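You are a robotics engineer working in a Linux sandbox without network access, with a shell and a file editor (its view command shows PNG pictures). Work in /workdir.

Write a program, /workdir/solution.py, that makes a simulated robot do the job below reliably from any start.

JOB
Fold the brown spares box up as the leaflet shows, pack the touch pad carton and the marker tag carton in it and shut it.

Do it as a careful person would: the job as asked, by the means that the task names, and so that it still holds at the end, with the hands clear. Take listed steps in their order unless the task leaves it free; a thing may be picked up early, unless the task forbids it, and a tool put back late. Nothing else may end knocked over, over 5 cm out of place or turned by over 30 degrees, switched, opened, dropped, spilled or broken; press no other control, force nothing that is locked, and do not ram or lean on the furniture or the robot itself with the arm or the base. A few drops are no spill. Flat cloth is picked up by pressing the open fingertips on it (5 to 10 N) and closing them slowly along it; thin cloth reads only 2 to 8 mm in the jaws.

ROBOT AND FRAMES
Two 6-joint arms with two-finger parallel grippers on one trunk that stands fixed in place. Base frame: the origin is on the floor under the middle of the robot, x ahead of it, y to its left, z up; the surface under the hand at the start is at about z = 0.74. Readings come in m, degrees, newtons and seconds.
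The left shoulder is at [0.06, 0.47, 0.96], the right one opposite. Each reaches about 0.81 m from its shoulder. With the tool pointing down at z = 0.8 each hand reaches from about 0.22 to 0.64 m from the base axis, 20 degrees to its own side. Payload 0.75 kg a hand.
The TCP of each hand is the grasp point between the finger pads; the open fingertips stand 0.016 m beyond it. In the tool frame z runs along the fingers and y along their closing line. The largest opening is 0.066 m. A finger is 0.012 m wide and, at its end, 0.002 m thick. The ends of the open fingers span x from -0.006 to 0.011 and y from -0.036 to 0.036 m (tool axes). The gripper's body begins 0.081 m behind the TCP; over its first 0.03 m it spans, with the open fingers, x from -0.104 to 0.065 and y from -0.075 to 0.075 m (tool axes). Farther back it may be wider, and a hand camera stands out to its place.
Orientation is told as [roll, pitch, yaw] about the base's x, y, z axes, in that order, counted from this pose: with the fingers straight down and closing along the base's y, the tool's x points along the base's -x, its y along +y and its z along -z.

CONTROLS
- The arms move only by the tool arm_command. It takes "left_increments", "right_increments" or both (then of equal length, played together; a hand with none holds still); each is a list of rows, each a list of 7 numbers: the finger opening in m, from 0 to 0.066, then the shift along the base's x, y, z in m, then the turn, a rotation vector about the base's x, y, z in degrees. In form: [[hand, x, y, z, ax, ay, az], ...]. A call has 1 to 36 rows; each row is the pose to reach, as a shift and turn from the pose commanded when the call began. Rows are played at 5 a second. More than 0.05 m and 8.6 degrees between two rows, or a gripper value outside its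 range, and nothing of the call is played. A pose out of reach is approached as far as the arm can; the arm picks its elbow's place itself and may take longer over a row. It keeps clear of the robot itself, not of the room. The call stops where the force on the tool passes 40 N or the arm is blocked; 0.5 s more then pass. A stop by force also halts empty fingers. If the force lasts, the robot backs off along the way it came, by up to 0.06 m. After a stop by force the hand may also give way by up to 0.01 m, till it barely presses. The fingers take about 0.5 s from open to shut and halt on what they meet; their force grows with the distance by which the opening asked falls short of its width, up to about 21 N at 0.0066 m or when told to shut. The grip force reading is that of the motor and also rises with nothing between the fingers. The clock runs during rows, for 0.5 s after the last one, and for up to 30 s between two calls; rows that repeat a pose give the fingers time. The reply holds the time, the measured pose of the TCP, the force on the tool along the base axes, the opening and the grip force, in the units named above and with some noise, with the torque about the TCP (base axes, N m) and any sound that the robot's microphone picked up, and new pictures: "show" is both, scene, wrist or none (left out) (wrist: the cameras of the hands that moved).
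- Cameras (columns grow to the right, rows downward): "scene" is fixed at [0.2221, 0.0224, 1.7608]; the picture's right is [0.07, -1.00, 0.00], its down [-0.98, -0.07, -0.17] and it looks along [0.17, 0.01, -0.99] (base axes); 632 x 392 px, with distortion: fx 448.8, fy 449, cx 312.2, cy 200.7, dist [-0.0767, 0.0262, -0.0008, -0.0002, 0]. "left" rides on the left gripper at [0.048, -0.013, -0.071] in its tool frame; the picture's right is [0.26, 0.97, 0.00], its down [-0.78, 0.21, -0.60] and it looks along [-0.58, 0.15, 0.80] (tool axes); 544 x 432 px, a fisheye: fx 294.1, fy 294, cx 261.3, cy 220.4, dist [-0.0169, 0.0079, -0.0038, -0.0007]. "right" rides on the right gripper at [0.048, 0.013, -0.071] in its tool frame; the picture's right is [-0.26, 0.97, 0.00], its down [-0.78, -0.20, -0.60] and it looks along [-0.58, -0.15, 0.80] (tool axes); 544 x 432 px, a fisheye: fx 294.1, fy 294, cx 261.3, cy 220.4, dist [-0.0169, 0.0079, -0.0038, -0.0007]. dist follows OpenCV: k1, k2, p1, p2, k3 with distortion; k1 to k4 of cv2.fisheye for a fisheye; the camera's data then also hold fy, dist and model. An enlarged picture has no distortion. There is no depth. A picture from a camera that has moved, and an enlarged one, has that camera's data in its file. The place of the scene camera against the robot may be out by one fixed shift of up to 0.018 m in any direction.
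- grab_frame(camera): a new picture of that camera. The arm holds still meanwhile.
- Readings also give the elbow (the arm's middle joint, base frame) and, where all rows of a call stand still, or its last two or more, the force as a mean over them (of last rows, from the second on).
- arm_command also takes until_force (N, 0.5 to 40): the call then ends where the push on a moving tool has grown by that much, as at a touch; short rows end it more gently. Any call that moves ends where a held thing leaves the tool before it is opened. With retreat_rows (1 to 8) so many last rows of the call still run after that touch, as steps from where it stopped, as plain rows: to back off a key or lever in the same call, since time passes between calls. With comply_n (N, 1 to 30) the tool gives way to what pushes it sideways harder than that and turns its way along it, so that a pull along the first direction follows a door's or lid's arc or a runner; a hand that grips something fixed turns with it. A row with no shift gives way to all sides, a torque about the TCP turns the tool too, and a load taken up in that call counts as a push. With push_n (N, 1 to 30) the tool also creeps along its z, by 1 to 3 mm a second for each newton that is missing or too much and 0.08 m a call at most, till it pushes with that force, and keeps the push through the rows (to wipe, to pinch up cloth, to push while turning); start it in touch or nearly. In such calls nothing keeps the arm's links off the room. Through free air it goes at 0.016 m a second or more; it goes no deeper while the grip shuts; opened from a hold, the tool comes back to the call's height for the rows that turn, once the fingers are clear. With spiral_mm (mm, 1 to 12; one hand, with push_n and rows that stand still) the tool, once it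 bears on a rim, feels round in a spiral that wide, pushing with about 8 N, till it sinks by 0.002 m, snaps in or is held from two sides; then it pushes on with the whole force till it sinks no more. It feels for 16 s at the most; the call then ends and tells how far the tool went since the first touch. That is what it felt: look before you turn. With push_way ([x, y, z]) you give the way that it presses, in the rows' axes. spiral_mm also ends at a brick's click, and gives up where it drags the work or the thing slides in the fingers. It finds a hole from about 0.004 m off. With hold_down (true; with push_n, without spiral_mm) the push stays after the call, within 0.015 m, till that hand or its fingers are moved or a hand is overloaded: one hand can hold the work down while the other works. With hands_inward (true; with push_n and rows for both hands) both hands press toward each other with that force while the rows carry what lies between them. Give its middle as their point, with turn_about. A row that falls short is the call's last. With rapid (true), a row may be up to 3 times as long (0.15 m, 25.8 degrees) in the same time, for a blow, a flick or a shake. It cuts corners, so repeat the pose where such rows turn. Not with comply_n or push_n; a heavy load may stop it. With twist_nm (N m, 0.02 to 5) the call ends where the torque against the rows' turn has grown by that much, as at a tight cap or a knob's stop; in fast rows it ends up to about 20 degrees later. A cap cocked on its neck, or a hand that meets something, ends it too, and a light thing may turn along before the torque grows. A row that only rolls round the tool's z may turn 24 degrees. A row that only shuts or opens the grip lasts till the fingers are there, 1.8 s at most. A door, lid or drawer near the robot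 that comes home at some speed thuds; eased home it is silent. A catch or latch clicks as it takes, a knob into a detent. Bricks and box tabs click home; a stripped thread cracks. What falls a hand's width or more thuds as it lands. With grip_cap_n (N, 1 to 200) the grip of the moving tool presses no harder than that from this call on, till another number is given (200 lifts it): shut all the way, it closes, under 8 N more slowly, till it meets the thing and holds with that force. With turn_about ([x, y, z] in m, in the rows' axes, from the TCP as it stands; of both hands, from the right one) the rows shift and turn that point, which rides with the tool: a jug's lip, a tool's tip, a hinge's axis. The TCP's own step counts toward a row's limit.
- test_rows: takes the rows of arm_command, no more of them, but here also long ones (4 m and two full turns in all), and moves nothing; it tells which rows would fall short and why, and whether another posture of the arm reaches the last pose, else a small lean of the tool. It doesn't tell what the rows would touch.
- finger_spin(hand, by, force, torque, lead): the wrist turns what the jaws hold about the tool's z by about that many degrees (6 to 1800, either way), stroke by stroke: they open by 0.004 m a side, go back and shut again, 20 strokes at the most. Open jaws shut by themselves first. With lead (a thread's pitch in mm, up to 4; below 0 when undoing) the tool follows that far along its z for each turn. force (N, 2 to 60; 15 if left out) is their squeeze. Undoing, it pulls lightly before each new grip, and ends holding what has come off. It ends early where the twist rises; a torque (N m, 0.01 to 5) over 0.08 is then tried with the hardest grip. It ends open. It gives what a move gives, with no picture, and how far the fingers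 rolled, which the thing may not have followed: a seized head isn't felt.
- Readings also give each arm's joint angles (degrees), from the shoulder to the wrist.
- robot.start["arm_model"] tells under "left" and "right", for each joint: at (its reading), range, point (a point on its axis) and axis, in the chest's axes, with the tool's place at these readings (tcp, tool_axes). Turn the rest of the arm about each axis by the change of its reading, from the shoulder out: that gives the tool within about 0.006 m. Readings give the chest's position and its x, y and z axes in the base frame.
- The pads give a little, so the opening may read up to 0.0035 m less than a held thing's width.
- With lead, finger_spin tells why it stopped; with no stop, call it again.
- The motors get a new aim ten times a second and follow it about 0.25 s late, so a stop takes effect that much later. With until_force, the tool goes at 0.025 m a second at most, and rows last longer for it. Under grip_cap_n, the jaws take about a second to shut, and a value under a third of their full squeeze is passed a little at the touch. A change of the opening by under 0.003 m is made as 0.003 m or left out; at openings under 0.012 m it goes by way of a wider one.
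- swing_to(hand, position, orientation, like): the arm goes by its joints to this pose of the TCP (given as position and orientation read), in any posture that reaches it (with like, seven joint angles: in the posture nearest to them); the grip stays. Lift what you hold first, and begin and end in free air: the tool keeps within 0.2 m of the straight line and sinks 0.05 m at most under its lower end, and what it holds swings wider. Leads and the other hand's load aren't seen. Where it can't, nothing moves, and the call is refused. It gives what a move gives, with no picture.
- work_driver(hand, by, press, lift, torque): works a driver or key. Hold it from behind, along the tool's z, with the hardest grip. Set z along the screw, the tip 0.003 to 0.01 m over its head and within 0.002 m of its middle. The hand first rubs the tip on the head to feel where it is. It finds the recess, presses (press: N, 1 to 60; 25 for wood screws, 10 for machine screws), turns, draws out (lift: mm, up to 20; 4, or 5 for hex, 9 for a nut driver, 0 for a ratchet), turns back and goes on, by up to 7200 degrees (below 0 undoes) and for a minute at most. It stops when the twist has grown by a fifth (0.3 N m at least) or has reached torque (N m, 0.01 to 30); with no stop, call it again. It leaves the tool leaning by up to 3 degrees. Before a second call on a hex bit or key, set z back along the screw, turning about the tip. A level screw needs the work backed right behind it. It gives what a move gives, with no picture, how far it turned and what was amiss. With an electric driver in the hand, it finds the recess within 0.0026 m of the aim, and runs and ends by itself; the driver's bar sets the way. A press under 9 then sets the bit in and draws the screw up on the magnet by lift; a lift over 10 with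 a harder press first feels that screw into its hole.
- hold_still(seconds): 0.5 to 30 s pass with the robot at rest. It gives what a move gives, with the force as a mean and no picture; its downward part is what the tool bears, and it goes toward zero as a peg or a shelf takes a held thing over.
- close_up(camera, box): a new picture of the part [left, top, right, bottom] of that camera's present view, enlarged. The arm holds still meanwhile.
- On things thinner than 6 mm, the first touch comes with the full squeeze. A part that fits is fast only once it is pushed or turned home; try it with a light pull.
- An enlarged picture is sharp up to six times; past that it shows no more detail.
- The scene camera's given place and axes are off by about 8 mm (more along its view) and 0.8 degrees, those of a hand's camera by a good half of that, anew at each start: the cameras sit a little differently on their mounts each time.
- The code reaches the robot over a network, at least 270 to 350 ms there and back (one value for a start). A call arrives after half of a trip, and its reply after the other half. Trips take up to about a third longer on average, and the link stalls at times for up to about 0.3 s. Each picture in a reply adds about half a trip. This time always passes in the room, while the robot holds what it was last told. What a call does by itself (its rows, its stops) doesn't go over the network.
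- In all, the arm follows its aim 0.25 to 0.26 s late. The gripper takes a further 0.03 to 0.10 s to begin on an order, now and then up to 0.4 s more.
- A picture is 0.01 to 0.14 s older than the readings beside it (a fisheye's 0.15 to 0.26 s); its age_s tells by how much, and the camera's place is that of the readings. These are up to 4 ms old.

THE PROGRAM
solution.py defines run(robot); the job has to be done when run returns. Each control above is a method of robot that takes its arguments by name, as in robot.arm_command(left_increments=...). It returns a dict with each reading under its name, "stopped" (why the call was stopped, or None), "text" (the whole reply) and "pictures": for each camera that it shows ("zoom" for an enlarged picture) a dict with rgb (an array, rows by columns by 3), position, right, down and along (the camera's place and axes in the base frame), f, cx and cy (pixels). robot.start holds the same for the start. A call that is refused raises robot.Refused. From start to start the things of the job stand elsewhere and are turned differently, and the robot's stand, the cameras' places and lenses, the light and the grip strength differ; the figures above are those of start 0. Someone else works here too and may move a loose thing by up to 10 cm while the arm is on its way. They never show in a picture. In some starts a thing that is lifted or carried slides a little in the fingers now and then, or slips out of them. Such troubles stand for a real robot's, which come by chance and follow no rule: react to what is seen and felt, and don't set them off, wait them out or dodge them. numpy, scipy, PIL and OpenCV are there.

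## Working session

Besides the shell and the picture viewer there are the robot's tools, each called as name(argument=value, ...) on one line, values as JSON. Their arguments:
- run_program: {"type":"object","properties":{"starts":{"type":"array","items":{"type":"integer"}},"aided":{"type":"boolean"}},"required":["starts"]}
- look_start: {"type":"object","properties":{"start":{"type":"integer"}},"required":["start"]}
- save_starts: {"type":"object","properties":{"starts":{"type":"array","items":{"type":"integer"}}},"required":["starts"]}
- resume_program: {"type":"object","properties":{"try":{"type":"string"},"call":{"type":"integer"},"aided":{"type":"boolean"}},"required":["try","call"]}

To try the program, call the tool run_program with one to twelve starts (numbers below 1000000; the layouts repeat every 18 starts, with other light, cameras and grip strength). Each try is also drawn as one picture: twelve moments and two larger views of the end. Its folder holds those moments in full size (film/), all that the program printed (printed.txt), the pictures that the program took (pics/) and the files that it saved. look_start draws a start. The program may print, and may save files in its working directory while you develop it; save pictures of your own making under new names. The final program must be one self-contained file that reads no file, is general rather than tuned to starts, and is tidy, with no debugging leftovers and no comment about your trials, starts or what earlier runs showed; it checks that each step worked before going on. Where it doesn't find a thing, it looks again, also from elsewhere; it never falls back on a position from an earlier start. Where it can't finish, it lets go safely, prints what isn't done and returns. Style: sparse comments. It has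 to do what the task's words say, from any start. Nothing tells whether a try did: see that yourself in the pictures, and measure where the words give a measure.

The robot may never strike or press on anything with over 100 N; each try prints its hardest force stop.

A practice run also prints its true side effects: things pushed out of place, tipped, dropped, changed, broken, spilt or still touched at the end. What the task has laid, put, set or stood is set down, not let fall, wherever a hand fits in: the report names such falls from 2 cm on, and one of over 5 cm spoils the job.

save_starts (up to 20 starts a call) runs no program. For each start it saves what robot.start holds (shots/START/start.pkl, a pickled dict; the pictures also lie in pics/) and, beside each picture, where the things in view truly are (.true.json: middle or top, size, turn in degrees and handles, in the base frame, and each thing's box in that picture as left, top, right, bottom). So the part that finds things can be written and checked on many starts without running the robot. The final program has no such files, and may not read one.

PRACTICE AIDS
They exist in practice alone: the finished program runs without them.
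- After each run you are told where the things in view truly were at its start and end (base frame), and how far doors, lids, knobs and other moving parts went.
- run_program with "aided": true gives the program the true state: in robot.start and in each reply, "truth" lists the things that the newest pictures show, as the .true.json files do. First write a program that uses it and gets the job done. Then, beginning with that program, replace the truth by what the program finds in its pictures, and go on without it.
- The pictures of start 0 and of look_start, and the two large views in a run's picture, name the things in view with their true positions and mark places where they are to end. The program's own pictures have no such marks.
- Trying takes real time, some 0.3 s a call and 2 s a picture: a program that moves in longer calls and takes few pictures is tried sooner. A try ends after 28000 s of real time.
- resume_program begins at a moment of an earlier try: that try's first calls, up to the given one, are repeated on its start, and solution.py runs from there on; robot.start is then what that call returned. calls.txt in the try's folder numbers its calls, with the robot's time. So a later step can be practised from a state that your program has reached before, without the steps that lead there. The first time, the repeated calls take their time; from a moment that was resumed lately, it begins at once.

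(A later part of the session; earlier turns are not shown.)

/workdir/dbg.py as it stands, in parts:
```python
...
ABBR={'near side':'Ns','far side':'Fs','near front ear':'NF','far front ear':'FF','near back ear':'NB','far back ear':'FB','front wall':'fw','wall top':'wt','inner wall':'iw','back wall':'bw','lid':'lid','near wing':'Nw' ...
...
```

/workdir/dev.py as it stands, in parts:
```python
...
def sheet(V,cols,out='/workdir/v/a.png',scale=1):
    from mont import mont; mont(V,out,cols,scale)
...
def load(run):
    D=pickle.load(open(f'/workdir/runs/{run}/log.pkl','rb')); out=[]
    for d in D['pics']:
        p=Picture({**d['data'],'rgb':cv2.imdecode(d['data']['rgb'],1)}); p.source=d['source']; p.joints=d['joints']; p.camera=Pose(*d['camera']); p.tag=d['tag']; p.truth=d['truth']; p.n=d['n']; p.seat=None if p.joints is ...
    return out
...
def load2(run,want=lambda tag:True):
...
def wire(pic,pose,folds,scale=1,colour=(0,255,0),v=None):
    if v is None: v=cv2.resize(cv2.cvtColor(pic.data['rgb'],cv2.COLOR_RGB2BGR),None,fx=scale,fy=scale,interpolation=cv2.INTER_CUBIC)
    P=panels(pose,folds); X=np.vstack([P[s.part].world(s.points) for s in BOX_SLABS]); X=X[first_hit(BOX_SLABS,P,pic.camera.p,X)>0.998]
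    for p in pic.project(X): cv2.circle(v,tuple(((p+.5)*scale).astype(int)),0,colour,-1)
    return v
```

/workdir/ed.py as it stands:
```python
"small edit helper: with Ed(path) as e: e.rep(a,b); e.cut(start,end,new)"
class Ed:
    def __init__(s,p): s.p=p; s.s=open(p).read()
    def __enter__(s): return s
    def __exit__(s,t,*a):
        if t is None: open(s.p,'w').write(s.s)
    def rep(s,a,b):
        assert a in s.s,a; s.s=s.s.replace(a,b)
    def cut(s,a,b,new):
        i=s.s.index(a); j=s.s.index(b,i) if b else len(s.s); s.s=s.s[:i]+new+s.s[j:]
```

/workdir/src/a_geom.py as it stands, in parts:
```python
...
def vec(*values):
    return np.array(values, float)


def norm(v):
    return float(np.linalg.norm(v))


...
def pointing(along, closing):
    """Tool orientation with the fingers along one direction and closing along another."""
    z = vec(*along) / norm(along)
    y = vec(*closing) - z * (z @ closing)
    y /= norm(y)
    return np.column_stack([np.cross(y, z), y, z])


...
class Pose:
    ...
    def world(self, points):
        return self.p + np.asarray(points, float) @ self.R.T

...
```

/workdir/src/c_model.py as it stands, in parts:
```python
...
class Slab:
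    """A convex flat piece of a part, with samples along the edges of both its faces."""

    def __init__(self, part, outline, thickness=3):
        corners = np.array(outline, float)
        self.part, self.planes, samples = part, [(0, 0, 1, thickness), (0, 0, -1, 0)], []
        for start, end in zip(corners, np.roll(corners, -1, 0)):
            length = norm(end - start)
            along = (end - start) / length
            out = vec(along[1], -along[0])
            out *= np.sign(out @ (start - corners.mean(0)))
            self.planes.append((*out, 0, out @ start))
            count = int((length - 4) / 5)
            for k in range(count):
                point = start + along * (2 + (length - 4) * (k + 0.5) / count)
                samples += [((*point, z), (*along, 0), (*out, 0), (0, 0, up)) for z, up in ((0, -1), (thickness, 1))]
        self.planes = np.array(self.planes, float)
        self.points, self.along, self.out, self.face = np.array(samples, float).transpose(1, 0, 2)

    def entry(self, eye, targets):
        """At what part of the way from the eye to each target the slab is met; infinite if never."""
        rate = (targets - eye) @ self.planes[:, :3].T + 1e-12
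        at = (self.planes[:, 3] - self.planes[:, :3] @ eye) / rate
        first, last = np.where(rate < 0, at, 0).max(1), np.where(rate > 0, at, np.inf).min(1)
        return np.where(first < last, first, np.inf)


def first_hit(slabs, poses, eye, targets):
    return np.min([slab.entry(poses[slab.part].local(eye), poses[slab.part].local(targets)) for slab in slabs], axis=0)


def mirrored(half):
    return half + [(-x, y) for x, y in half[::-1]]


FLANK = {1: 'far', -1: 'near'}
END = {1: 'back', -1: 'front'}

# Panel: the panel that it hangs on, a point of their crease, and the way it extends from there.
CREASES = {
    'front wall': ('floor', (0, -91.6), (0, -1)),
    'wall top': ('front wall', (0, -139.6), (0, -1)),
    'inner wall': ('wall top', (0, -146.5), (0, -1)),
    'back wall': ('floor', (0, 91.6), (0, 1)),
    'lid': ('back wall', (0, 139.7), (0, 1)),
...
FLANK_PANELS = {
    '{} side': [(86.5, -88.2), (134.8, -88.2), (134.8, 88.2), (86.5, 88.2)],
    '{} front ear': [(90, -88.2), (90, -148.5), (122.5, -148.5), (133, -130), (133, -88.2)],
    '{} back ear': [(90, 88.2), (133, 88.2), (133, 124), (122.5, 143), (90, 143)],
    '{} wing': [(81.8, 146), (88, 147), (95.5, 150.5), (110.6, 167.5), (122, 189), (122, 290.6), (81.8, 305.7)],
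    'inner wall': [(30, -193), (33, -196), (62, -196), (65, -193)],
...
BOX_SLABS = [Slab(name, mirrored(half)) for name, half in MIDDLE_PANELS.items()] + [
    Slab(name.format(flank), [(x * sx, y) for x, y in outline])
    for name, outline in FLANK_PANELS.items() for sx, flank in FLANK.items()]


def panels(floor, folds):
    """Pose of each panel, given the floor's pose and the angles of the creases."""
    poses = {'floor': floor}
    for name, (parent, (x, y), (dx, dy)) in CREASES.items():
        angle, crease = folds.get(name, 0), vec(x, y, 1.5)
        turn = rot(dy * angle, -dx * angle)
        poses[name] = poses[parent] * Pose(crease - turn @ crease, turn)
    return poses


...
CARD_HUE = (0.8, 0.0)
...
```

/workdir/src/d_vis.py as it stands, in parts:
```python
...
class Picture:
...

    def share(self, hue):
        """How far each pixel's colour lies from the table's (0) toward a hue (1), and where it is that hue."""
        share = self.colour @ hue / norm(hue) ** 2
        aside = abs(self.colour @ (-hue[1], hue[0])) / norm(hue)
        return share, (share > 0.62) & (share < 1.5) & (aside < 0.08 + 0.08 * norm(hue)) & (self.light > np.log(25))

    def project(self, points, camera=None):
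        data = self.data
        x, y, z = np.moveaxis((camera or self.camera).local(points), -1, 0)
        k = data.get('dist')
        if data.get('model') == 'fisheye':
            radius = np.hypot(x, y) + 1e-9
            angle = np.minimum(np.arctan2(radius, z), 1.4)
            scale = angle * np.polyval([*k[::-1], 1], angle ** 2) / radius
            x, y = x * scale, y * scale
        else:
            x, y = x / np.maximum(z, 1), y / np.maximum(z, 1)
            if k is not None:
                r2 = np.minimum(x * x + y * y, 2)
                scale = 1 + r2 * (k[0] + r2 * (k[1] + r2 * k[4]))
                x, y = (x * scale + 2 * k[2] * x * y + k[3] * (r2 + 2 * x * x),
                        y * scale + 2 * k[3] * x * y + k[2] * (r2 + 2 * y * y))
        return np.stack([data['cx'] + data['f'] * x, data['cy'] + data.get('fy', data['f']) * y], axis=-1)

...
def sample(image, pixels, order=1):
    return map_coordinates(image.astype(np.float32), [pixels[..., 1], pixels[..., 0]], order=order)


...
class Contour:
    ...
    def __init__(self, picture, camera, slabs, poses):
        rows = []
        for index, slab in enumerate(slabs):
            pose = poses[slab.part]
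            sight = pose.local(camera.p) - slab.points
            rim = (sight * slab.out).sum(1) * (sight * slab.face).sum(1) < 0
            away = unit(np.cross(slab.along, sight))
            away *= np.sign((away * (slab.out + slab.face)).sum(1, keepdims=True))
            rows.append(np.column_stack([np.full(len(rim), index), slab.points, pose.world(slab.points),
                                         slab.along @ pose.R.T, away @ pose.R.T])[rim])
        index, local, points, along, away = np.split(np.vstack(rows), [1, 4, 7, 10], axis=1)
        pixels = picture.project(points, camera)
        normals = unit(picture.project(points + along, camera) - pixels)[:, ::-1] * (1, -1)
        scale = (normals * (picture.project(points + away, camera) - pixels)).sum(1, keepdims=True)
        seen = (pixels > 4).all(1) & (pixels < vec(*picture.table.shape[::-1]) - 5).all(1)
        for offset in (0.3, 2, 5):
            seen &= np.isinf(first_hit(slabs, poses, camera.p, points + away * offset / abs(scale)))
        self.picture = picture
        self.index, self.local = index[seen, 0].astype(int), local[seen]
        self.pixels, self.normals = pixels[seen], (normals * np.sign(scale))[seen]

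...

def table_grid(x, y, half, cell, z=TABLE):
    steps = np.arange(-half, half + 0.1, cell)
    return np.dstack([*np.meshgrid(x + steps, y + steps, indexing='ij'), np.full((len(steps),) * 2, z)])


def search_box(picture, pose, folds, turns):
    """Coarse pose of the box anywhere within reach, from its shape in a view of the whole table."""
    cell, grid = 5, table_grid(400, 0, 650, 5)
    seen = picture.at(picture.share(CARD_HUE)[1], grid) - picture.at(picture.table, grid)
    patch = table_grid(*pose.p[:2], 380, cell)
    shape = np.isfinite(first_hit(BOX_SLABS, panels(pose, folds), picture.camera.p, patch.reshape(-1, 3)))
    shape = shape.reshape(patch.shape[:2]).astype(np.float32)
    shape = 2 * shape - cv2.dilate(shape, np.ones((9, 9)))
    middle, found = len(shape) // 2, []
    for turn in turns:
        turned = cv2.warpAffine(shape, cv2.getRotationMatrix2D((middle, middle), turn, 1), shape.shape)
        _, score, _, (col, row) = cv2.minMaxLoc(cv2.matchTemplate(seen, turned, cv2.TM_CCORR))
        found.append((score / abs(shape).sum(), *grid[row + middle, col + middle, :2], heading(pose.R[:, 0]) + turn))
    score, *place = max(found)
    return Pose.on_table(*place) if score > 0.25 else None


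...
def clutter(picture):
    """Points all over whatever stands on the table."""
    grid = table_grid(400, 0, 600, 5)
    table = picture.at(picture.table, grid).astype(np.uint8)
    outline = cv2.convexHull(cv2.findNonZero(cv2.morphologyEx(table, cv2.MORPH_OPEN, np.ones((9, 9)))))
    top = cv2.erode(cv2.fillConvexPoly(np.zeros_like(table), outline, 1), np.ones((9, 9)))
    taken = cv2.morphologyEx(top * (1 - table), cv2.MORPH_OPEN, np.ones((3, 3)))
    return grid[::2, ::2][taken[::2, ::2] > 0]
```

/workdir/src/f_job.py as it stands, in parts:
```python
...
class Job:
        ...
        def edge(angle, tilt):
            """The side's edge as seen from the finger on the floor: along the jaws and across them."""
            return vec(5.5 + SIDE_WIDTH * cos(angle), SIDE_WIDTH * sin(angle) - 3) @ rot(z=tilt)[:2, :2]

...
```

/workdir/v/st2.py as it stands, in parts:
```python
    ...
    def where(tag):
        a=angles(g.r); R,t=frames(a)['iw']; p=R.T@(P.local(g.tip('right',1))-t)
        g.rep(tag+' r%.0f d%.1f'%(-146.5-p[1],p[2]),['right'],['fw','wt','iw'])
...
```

View /workdir/v/a.png

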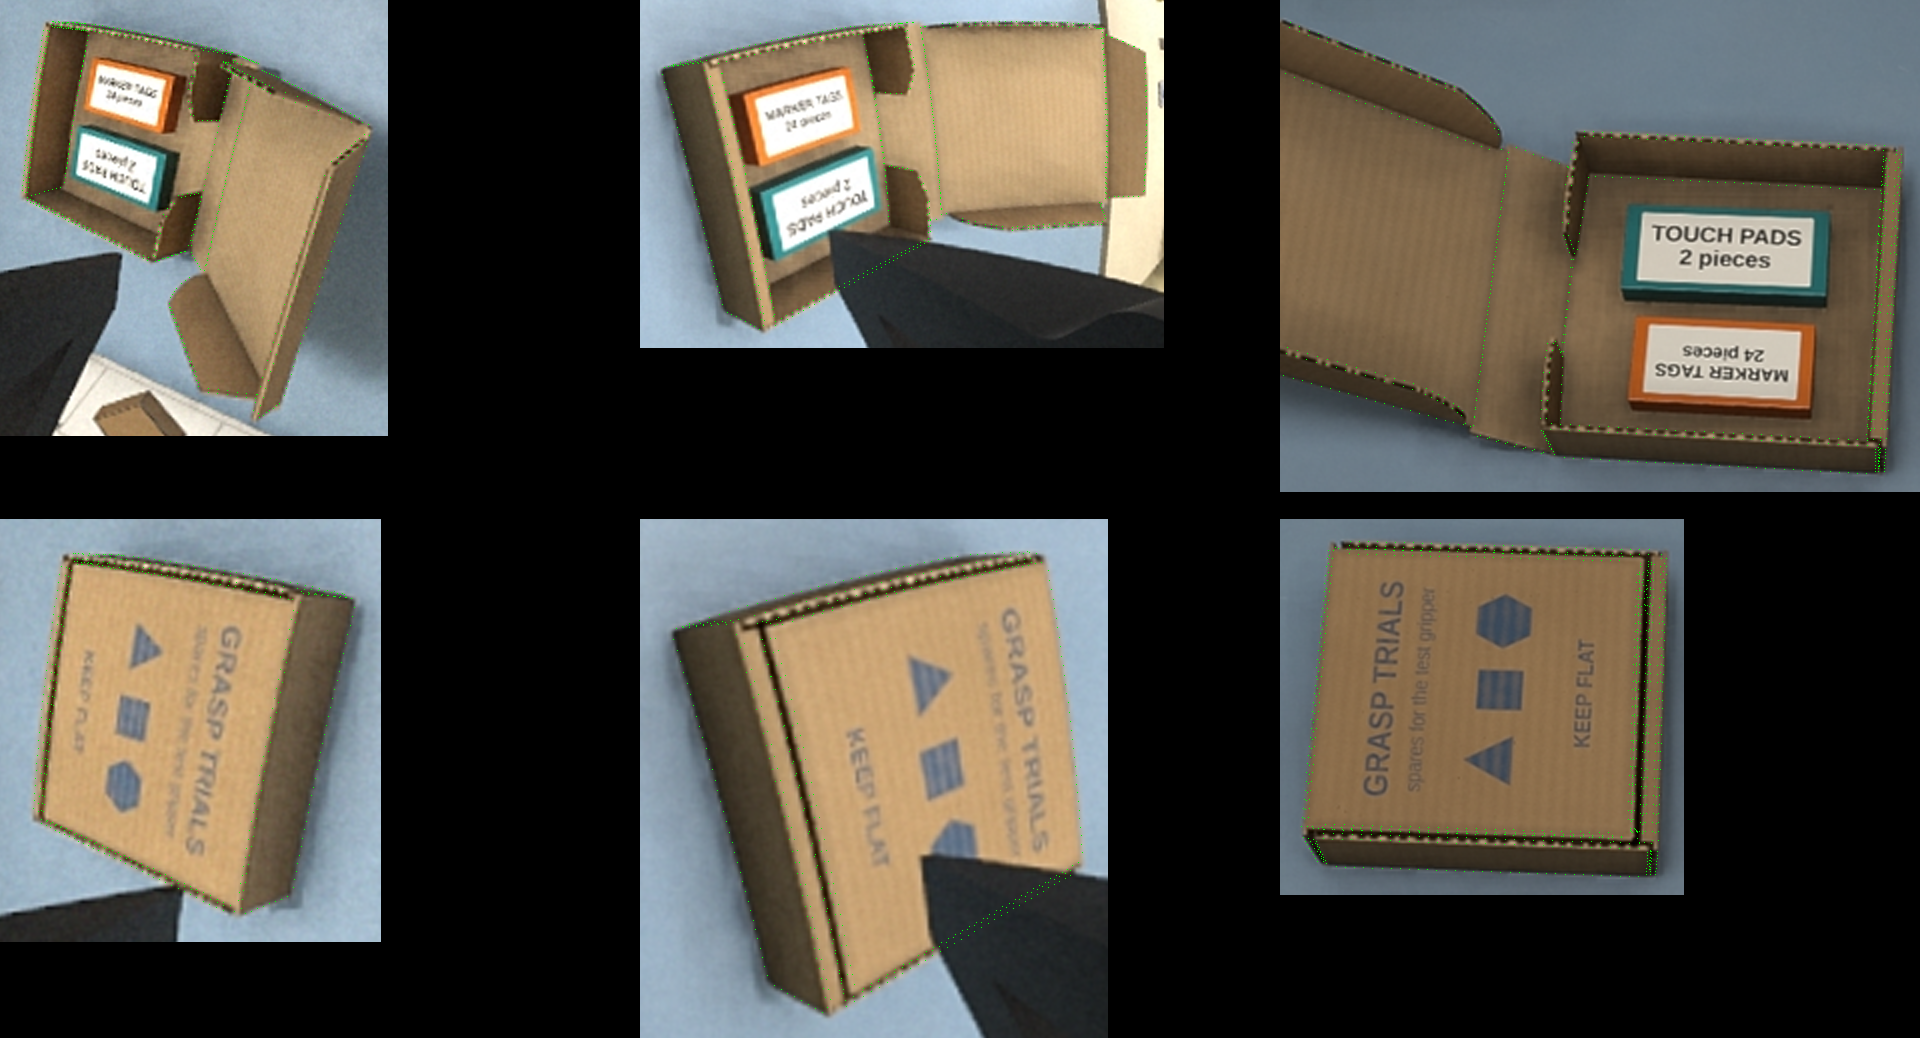

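```bash
cd /workdir; python - <<'E'
from ed import Ed
with Ed('src/c_model.py') as e:
    e.cut('    def entry(self, eye, targets):','def mirrored(half):','''    def entry(self, eye, targets):
        """At what part of the way to each target the slab is met (infinite if never), and whether on a cut edge."""
        rate = self.planes[:, :3] @ (targets - eye).T + 1e-12
        at = (self.planes[:, 3] - self.planes[:, :3] @ eye)[:, None] / rate
        inward = np.where(rate < 0, at, 0)
        first, last = inward.max(0), np.where(rate > 0, at, np.inf).min(0)
        return np.where(first < last, first, np.inf), inward[:2].max(0) < first


def render(slabs, poses, eye, targets, behind=(np.inf, 0)):
    """Depth and label of the face that is met first on the way to each target; label 0 for none."""
    depth, label = behind
    for slab in slabs:
        near, on_edge = slab.entry(poses[slab.part].local(eye), poses[slab.part].local(targets))
        depth, label = np.minimum(near, depth), np.where(near < depth, 2 * list(poses).index(slab.part) + 1 + on_edge, label)
    return depth, label


''')
    e.rep('''def panels(floor, folds):''','''def hanging_on(creases):
    """The slabs that move with these creases."""
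    moved = set(creases)
    for name, (parent, _, _) in CREASES.items():
        if parent in moved:
            moved.add(name)
    return [slab for slab in BOX_SLABS if slab.part in moved]


def outline(slabs, poses):
    return np.vstack([poses[slab.part].world(slab.points) for slab in slabs])


def panels(floor, folds):''')
    e.rep('''    Slab(name.format(flank), [(x * sx, y) for x, y in outline])
    for name, outline in FLANK_PANELS.items()''','''    Slab(name.format(flank), [(x * sx, y) for x, y in corners])
    for name, corners in FLANK_PANELS.items()''')
    e.rep('''    def __init__(self, part, outline, thickness=3):
        corners = np.array(outline, float)''','''    def __init__(self, part, corners, thickness=3):
        corners = np.array(corners, float)''')
with Ed('src/d_vis.py') as e:
    e.rep("np.isinf(first_hit(slabs, poses, camera.p, points + away * offset / abs(scale)))","render(slabs, poses, camera.p, points + away * offset / abs(scale))[1] == 0")
    e.rep("""    shape = np.isfinite(first_hit(BOX_SLABS, panels(pose, folds), picture.camera.p, patch.reshape(-1, 3)))
""","""    shape = render(BOX_SLABS, panels(pose, folds), picture.camera.p, patch.reshape(-1, 3))[1] > 0
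""")
    e.rep('''    outline = cv2.convexHull(''','''    hull = cv2.convexHull(''')
    e.rep('''np.zeros_like(table), outline, 1)''','''np.zeros_like(table), hull, 1)''')
    e.rep('''def table_grid(''','''class Patch:
    """Sight lines of a picture across some points, along which card or table is seen."""

    def __init__(self, picture, points):
        self.eye, middle = picture.camera.p, points.mean(0)
        frame, distance = Pose(self.eye, pointing(middle - self.eye, (0, 1, 0))), norm(middle - self.eye)
        local = frame.local(points)
        spots = local[:, :2] * distance / np.maximum(local[:, 2:], 60)
        low, high = spots.min(0) - 8, spots.max(0) + 8
        cell = max(np.sqrt(np.prod(high - low) / 12000), 0.8)
        grid = np.meshgrid(np.arange(low[0], high[0], cell), np.arange(low[1], high[1], cell), distance)
        targets = frame.world(np.reshape(grid, (3, -1)).T)
        pixels = picture.project(targets)
        share, aside = (sample(image, pixels) for image in picture.toward(CARD_HUE))
        light = sample(picture.light, pixels)
        known = (share > -0.2) & (share < 1.8) & (aside < 0.14) & (light > np.log(22)) & picture.clear(pixels)
        self.targets, self.card, self.light, self.area = targets[known], share[known] > 0.5, light[known], cell ** 2

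    def mismatch(self, label):
        """Area that these labels do not explain, if each face is card of one brightness."""
        faces, light = label[self.card], self.light[self.card]
        mean = np.bincount(faces, light) / np.maximum(np.bincount(faces), 1)
        unlike = np.minimum(((light - mean[faces]) / SHADE) ** 2, 1)
        return self.area * (np.where(faces > 0, unlike, 1.5).sum() + 1.5 * (label[~self.card] > 0).sum())


def likeliest(pictures, floor, folds, guesses):
    """The guess at some creases' angles that explains the pictures best."""
    moving = hanging_on(guesses[0])
    shapes = [panels(floor, {**folds, **guess}) for guess in guesses]
    costs = np.zeros(len(guesses))
    for picture in pictures:
        patch = Patch(picture, np.vstack([outline(moving, poses) for poses in shapes]))
        rest = render([slab for slab in BOX_SLABS if slab not in moving], shapes[0], patch.eye, patch.targets)
        costs += [patch.mismatch(render(moving, poses, patch.eye, patch.targets, rest)[1]) for poses in shapes]
    DEBUG.append(costs)
    return guesses[np.argmin(costs)]

SHADE=0.4; DEBUG=[]

def table_grid(''')
    e.cut('    def share(self, hue):','    def project(','''    def toward(self, hue):
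        """How far each pixel's colour lies from the table's (0) toward a hue (1), and how far aside of that."""
        return self.colour @ hue / norm(hue) ** 2, abs(self.colour @ (-hue[1], hue[0])) / norm(hue)

    def share(self, hue):
        share, aside = self.toward(hue)
        return share, (share > 0.62) & (share < 1.5) & (aside < 0.08 + 0.08 * norm(hue)) & (self.light > np.log(25))

    def clear(self, pixels):
        return (pixels > 4).all(1) & (pixels < vec(*self.table.shape[::-1]) - 5).all(1)

''')
    e.rep("seen = (pixels > 4).all(1) & (pixels < vec(*picture.table.shape[::-1]) - 5).all(1)","seen = picture.clear(pixels)")
s=open('dev.py').read().replace("X=X[first_hit(BOX_SLABS,P,pic.camera.p,X)>0.998]","X=X[render(BOX_SLABS,P,pic.camera.p,X)[0]>0.998]"); open('dev.py','w').write(s)
E
grep -n "first_hit\|entry(" *.py src/*.py | grep -v "^solution\|^st\|^t[0-9_]"
cat > t.py <<'E'
from dev import *
import dev
W={'prise+1':['far side'],'side+1':['far side','far front ear','far back ear'],'prise-1':['near side'],'side-1':['near side','near front ear','near back ear'],
'ear+1+1':['far back ear'],'ear+1-1':['far front ear'],'ear-1+1':['near back ear'],'ear-1-1':['near front ear'],'front':['front wall'],'back':['back wall','lid'],'wing+1':['far wing'],'wing-1':['near wing'],'flap':['flap'],'shut':['back wall','lid','flap'],'press':['lid']}
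for run in sys.argv[1:]:
    out=run
    for g in load2(run,lambda t:t[:-1] in W and t.endswith('.')):
        for n in W[g['tag'][:-1]]:
            t=time.time()
            a=likeliest(g['pics'],g['pose'],g['angles'],[{n:a} for a in range(-32 if 'ear' in n else -4,120,4)])[n]
            b=likeliest(g['pics'],g['pose'],g['angles'],[{n:a+d} for d in range(-4,5)])[n]
            out+=' %s %.0f:%+.0f'%(ABBR[n],g['angles'][n],b-g['angles'][n])
    print(out,'%.1fs'%(time.time()-t))
E
time python t.py 044_start17 044_start12 & python t.py 049_start5 044_start14 049_start2; wait
```

```text
src/c_model.py:22:    def entry(self, eye, targets):
src/c_model.py:35:        near, on_edge = slab.entry(poses[slab.part].local(eye), poses[slab.part].local(targets))
049_start5 Fs 25:-1 Fs 88:+2 FF -19:-1 FB -19:+0 Ns 26:+1 Ns 86:+1 NF -12:+24 NB -12:+1 FB 88:+0 FF 91:+0 NB 92:-1 NF 89:-1 fw 50:-0 fw 52:+1 fw 52:+1 0.5s
044_start14 Fs 6:-2 Fs 30:-4 Fs 88:+2 FF -20:+0 FB -20:+0 Ns 24:+2 Ns 82:+23 NF -1:+1 NB -1:+2 FB 90:-1 FF 90:-2 NB 89:+1 NF 87:-3 fw 90:-0 bw 38:-0 lid 3:+0 Fw 86:+0 Nw 87:+21 fl 45:+1 bw 52:+1 lid 51:+1 fl 37:+2 lid 51:+1 0.4s
049_start2 Fs 1:-2 Fs 25:-4 Fs 92:+1 FF -35:+2 FB -35:+1 Ns 24:+3 Ns 86:+1 NF -10:+0 NB -10:+1 FB 83:+1 FF 90:-1 NB 89:+0 NF 86:-2 fw 90:+0 bw 7:-0 lid 74:-1 bw 7:-0 lid 75:+0 bw 7:-0 lid 75:+0 0.4s
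044_start17 Fs 26:-4 Fs 93:+1 FF -38:+2 FB -38:+2 Ns 24:+2 Ns 85:+0 NF -8:+1 NB -8:+0 FB 88:+0 FF 90:-2 NB 87:-0 NF 89:-2 fw 90:-0 bw 39:+0 lid 2:+0 Fw 85:+2 Nw 85:+2 fl 45:+0 bw 86:+1 lid 83:+1 fl 91:+24 lid 93:+0 0.6s
044_start12 Fs 26:-4 Fs 91:+2 FF -29:+1 FB -29:-1 Ns 28:+4 Ns 84:+32 NF -7:+33 NB -7:+27 FB 85:+1 FF 88:-0 NB 90:-1 NF 89:+1 fw 90:+0 bw 39:-0 lid 2:+1 Fw 85:+5 Nw 85:+20 fl 45:-2 bw 86:+1 lid 82:+1 fl 91:+20 lid 93:+0 0.7s
real	0m27.139s
user	0m26.433s
sys	0m0.473s
```

```bash
cd /workdir; cat >> dev.py <<'E'
def crop(p,pose,folds,slabs=None,size=400,over=None):
    P=panels(pose,folds); X=p.project(outline(slabs or BOX_SLABS,P)); H,W=p.table.shape; lo=np.clip(X.min(0)-15,0,(W-20,H-20)).astype(int); hi=np.clip(X.max(0)+15,20,(W,H)).astype(int)
    s=3; v=wire(p,pose,over,s) if over else cv2.resize(cv2.cvtColor(p.data['rgb'],cv2.COLOR_RGB2BGR),None,fx=s,fy=s,interpolation=cv2.INTER_CUBIC)
    v=v[lo[1]*s:hi[1]*s,lo[0]*s:hi[0]*s]; k=size/max(v.shape[:2]); return cv2.resize(v,None,fx=k,fy=k,interpolation=cv2.INTER_AREA)
E
rm -f v/a.png; python - <<'E'
from dev import *
V=[]
for run,tag,n in (('044_start12','side-1.','near side'),('044_start14','side-1.','near side'),('044_start12','wing-1.','near wing')):
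    g=load2(run,lambda t:t==tag)[0]
    V+=[crop(p,g['pose'],g['angles'],hanging_on([n]),440) for p in g['pics']]
    print([p.camera.p-g['pose'].p for p in g['pics']])
sheet(V,3)
E
```

```text
[array([-119.7,  363.3,  391.2]), array([-114.2, -275.9,  328.1]), array([-143. ,  609.6,  747.3])]
[array([-114.1,  359.3,  383.6]), array([-111.7, -278.8,  324.1]), array([-216.6, -171. , 1329.5])]
[array([-120.1,  362.4,  391.2]), array([-114.6, -277.4,  327.4]), array([-137.1,  605.3,  747.3])]
```

View /workdir/v/a.png

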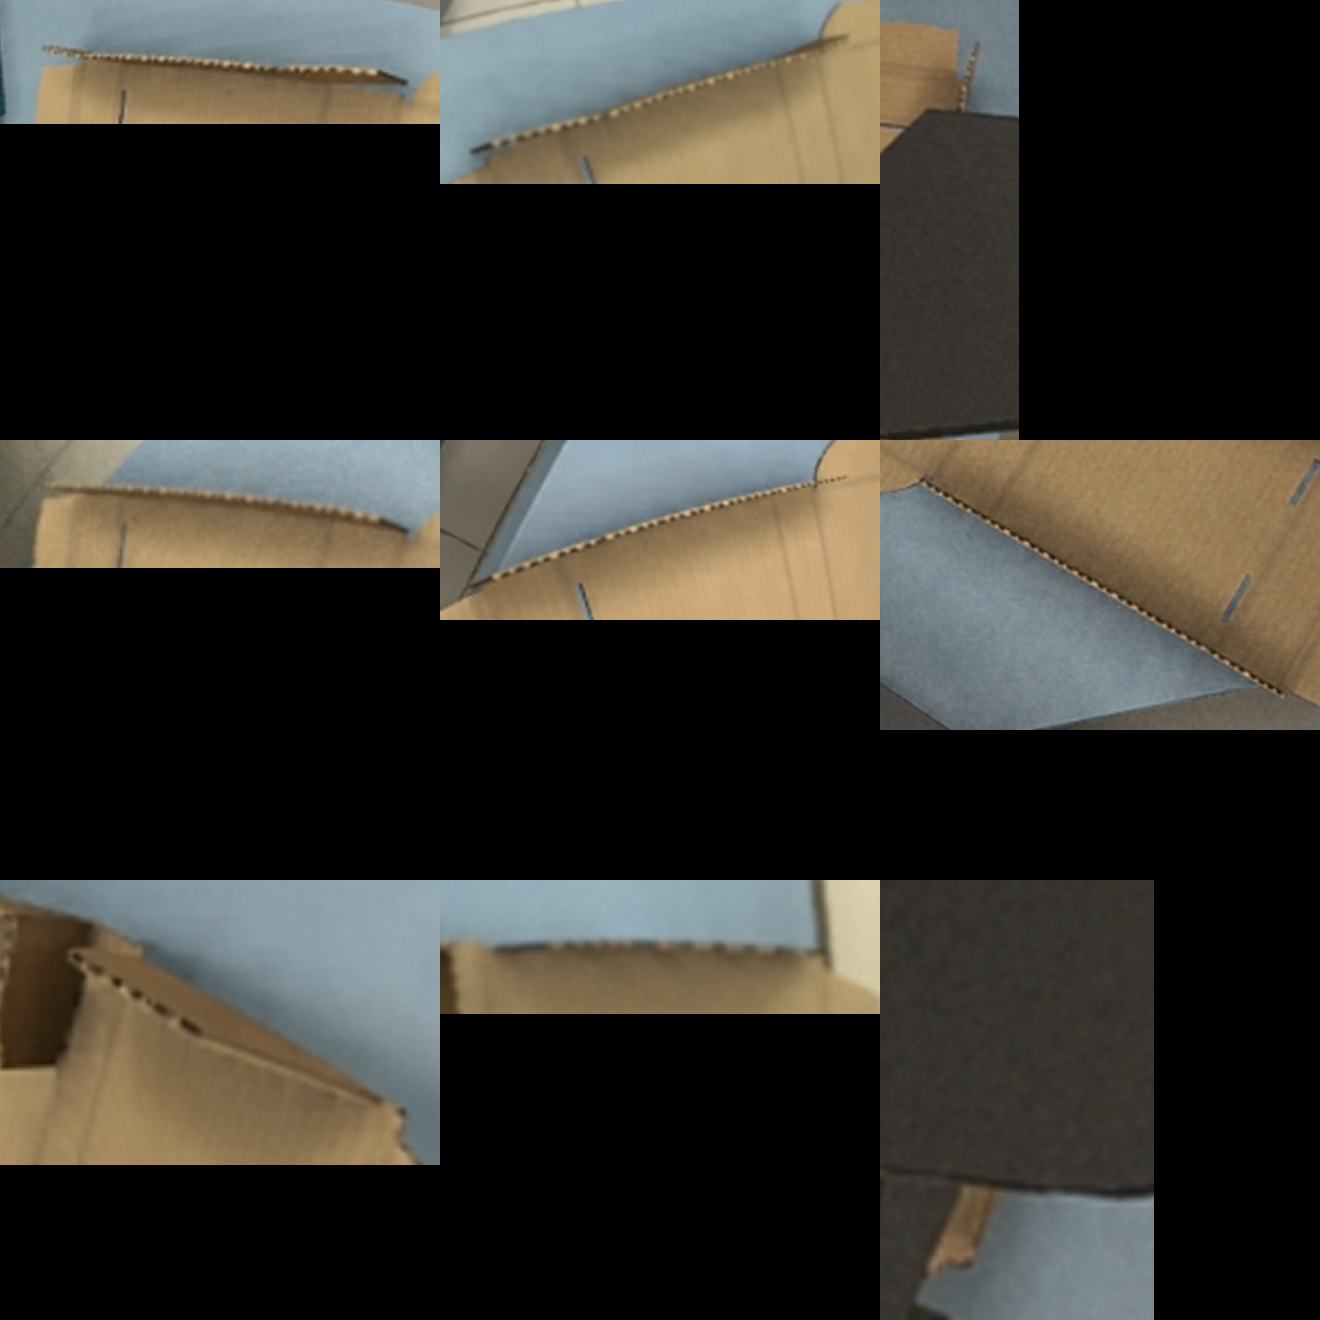

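```bash
cd /workdir; cat > t.py <<'E'
from dev import *
import dev
W={'prise+1':['far side'],'side+1':['far side','far front ear','far back ear'],'prise-1':['near side'],'side-1':['near side','near front ear','near back ear'],
'ear+1+1':['far back ear'],'ear+1-1':['far front ear'],'ear-1+1':['near back ear'],'ear-1-1':['near front ear'],'front':['front wall'],'back':['back wall','lid'],'wing+1':['far wing'],'wing-1':['near wing'],'flap':['flap'],'shut':['back wall','lid'],'press':['lid']}
def comps(pictures,floor,folds,guesses):
    moving = hanging_on(guesses[0]); shapes = [panels(floor, {**folds, **guess}) for guess in guesses]; out=[]
    for picture in pictures:
        p = Patch(picture, np.vstack([outline(moving, poses) for poses in shapes]))
        rest = render([slab for slab in BOX_SLABS if slab not in moving], shapes[0], p.eye, p.targets)
        px=picture.project(p.targets); L=picture.light
        T=cv2.GaussianBlur(abs(L-cv2.GaussianBlur(L,(0,0),1.5)),(0,0),1.0); t=sample(T,px); med=np.median(t) if len(t) else 1
        row=[]
        for poses in shapes:
            label=render(moving, poses, p.eye, p.targets, rest)[1]; faces, light = label[p.card], p.light[p.card]
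            mean = np.bincount(faces, light) / np.maximum(np.bincount(faces), 1) if len(faces) else np.zeros(1)
            r=(light-mean[faces])**2; e=(label>0)&(label%2==0)
            row.append(p.area*np.array([(faces==0).sum(),(label[~p.card]>0).sum(),np.minimum(r[faces>0]/.3**2,1).sum(),np.minimum(r[faces>0]/.6**2,1).sum(),e.sum(),
               (t[e]/(t[e]+0.03)).sum(),np.minimum(t[e]/0.06,1).sum(),np.minimum(t[e]/0.1,1).sum(),np.clip((t[e]-med)/0.06,0,1).sum()]))
        out.append(row)
    return np.array(out)
R=[]
for run in sys.argv[2:]:
    for g in load2(run,lambda t:t[:-1] in W and t.endswith('.')):
        for n in W[g['tag'][:-1]]:
            A=np.arange(-40 if 'ear' in n else -4,120,2)
            R.append((run,g['tag'],n,g['angles'][n],A,comps(g['pics'],g['pose'],g['angles'],[{n:a} for a in A])))
pickle.dump(R,open(sys.argv[1],'wb'))
E
time python t.py /tmp/c1.pkl 044_start17 044_start12 051_start9 049_start9 & python t.py /tmp/c2.pkl 049_start5 044_start14 049_start2; wait
cat > t2.py <<'E'
import pickle,numpy as np,itertools
R=pickle.load(open('/tmp/c1.pkl','rb'))+pickle.load(open('/tmp/c2.pkl','rb'))
res=[]
for (k,ws),(j,off),we in itertools.product([(2,0),(2,.15),(2,.3),(2,.6),(3,.3),(3,.6),(3,1)],[(5,.4),(5,.55),(6,.4),(6,.6),(7,.3),(7,.5),(8,.2),(8,.4)],(0,1,2,4,8)):
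    w=np.zeros(9); w[:2]=1; w[k]=ws; w[j]=-we; w[4]=we*off
    E=[];M=[]
    for run,tag,n,a,A,C in R:
        c=C.sum(0)@w; i=c.argmin(); 
        d=0
        if 0<i<len(A)-1: d=(c[i-1]-c[i+1])/(c[i-1]+c[i+1]-2*c[i]+1e-9)
        E.append(A[i]+d-a); M.append(c[abs(A-a)>9].min()-c[abs(A-a)<5].min())
    E=np.array(E); res.append(((abs(E)>5).sum(),round(np.sqrt(np.mean(np.minimum(abs(E),5)**2)),2),np.sort(M)[:4].round(),k,ws,j,off,we))
for r in sorted(res,key=lambda r:r[:2])[:12]: print(r)
print(len(R))
for r in sorted(res,key=lambda r:-r[2][0]/(1+r[-1]/2))[:8]: print(r)
E
python t2.py
```

```text
(np.int64(0), np.float64(1.27), array([307., 409., 451., 475.]), 3, 1, 7, 0.5, 8)
(np.int64(0), np.float64(1.28), array([312., 382., 418., 462.]), 3, 0.6, 7, 0.5, 8)
(np.int64(0), np.float64(1.29), array([328., 371., 418., 465.]), 2, 0.3, 7, 0.5, 8)
(np.int64(0), np.float64(1.29), array([337., 405., 451., 511.]), 2, 0.6, 7, 0.5, 8)
(np.int64(0), np.float64(1.29), array([256., 259., 325., 383.]), 3, 0.6, 5, 0.55, 8)
(np.int64(0), np.float64(1.29), array([258., 320., 372., 374.]), 3, 1, 5, 0.55, 8)
(np.int64(0), np.float64(1.3), array([240., 260., 341., 383.]), 2, 0.3, 5, 0.55, 8)
(np.int64(0), np.float64(1.31), array([266., 350., 370., 380.]), 2, 0.6, 5, 0.55, 8)
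(np.int64(0), np.float64(1.31), array([273., 315., 420., 425.]), 3, 0.3, 7, 0.5, 8)
(np.int64(0), np.float64(1.31), array([148., 294., 355., 364.]), 3, 0.6, 6, 0.6, 4)
(np.int64(0), np.float64(1.31), array([149., 346., 360., 379.]), 3, 1, 6, 0.6, 4)
(np.int64(0), np.float64(1.32), array([272., 323., 415., 425.]), 2, 0.15, 7, 0.5, 8)
114
(np.int64(1), np.float64(1.46), array([276., 280., 283., 349.]), 2, 0.6, 7, 0.3, 4)
(np.int64(0), np.float64(1.38), array([256., 265., 266., 296.]), 3, 0.6, 7, 0.3, 4)
(np.int64(0), np.float64(1.38), array([251., 270., 271., 296.]), 2, 0.3, 7, 0.3, 4)
(np.int64(1), np.float64(1.43), array([251., 268., 287., 349.]), 3, 1, 7, 0.3, 4)
(np.int64(0), np.float64(1.36), array([231., 292., 326., 395.]), 2, 0.6, 7, 0.5, 4)
(np.int64(0), np.float64(1.32), array([222., 255., 286., 339.]), 2, 0.3, 7, 0.5, 4)
(np.int64(0), np.float64(1.33), array([207., 273., 283., 339.]), 3, 0.6, 7, 0.5, 4)
(np.int64(0), np.float64(1.39), array([137., 170., 197., 218.]), 2, 0.3, 7, 0.5, 2)
real	0m34.075s
user	0m33.524s
sys	0m0.423s
```

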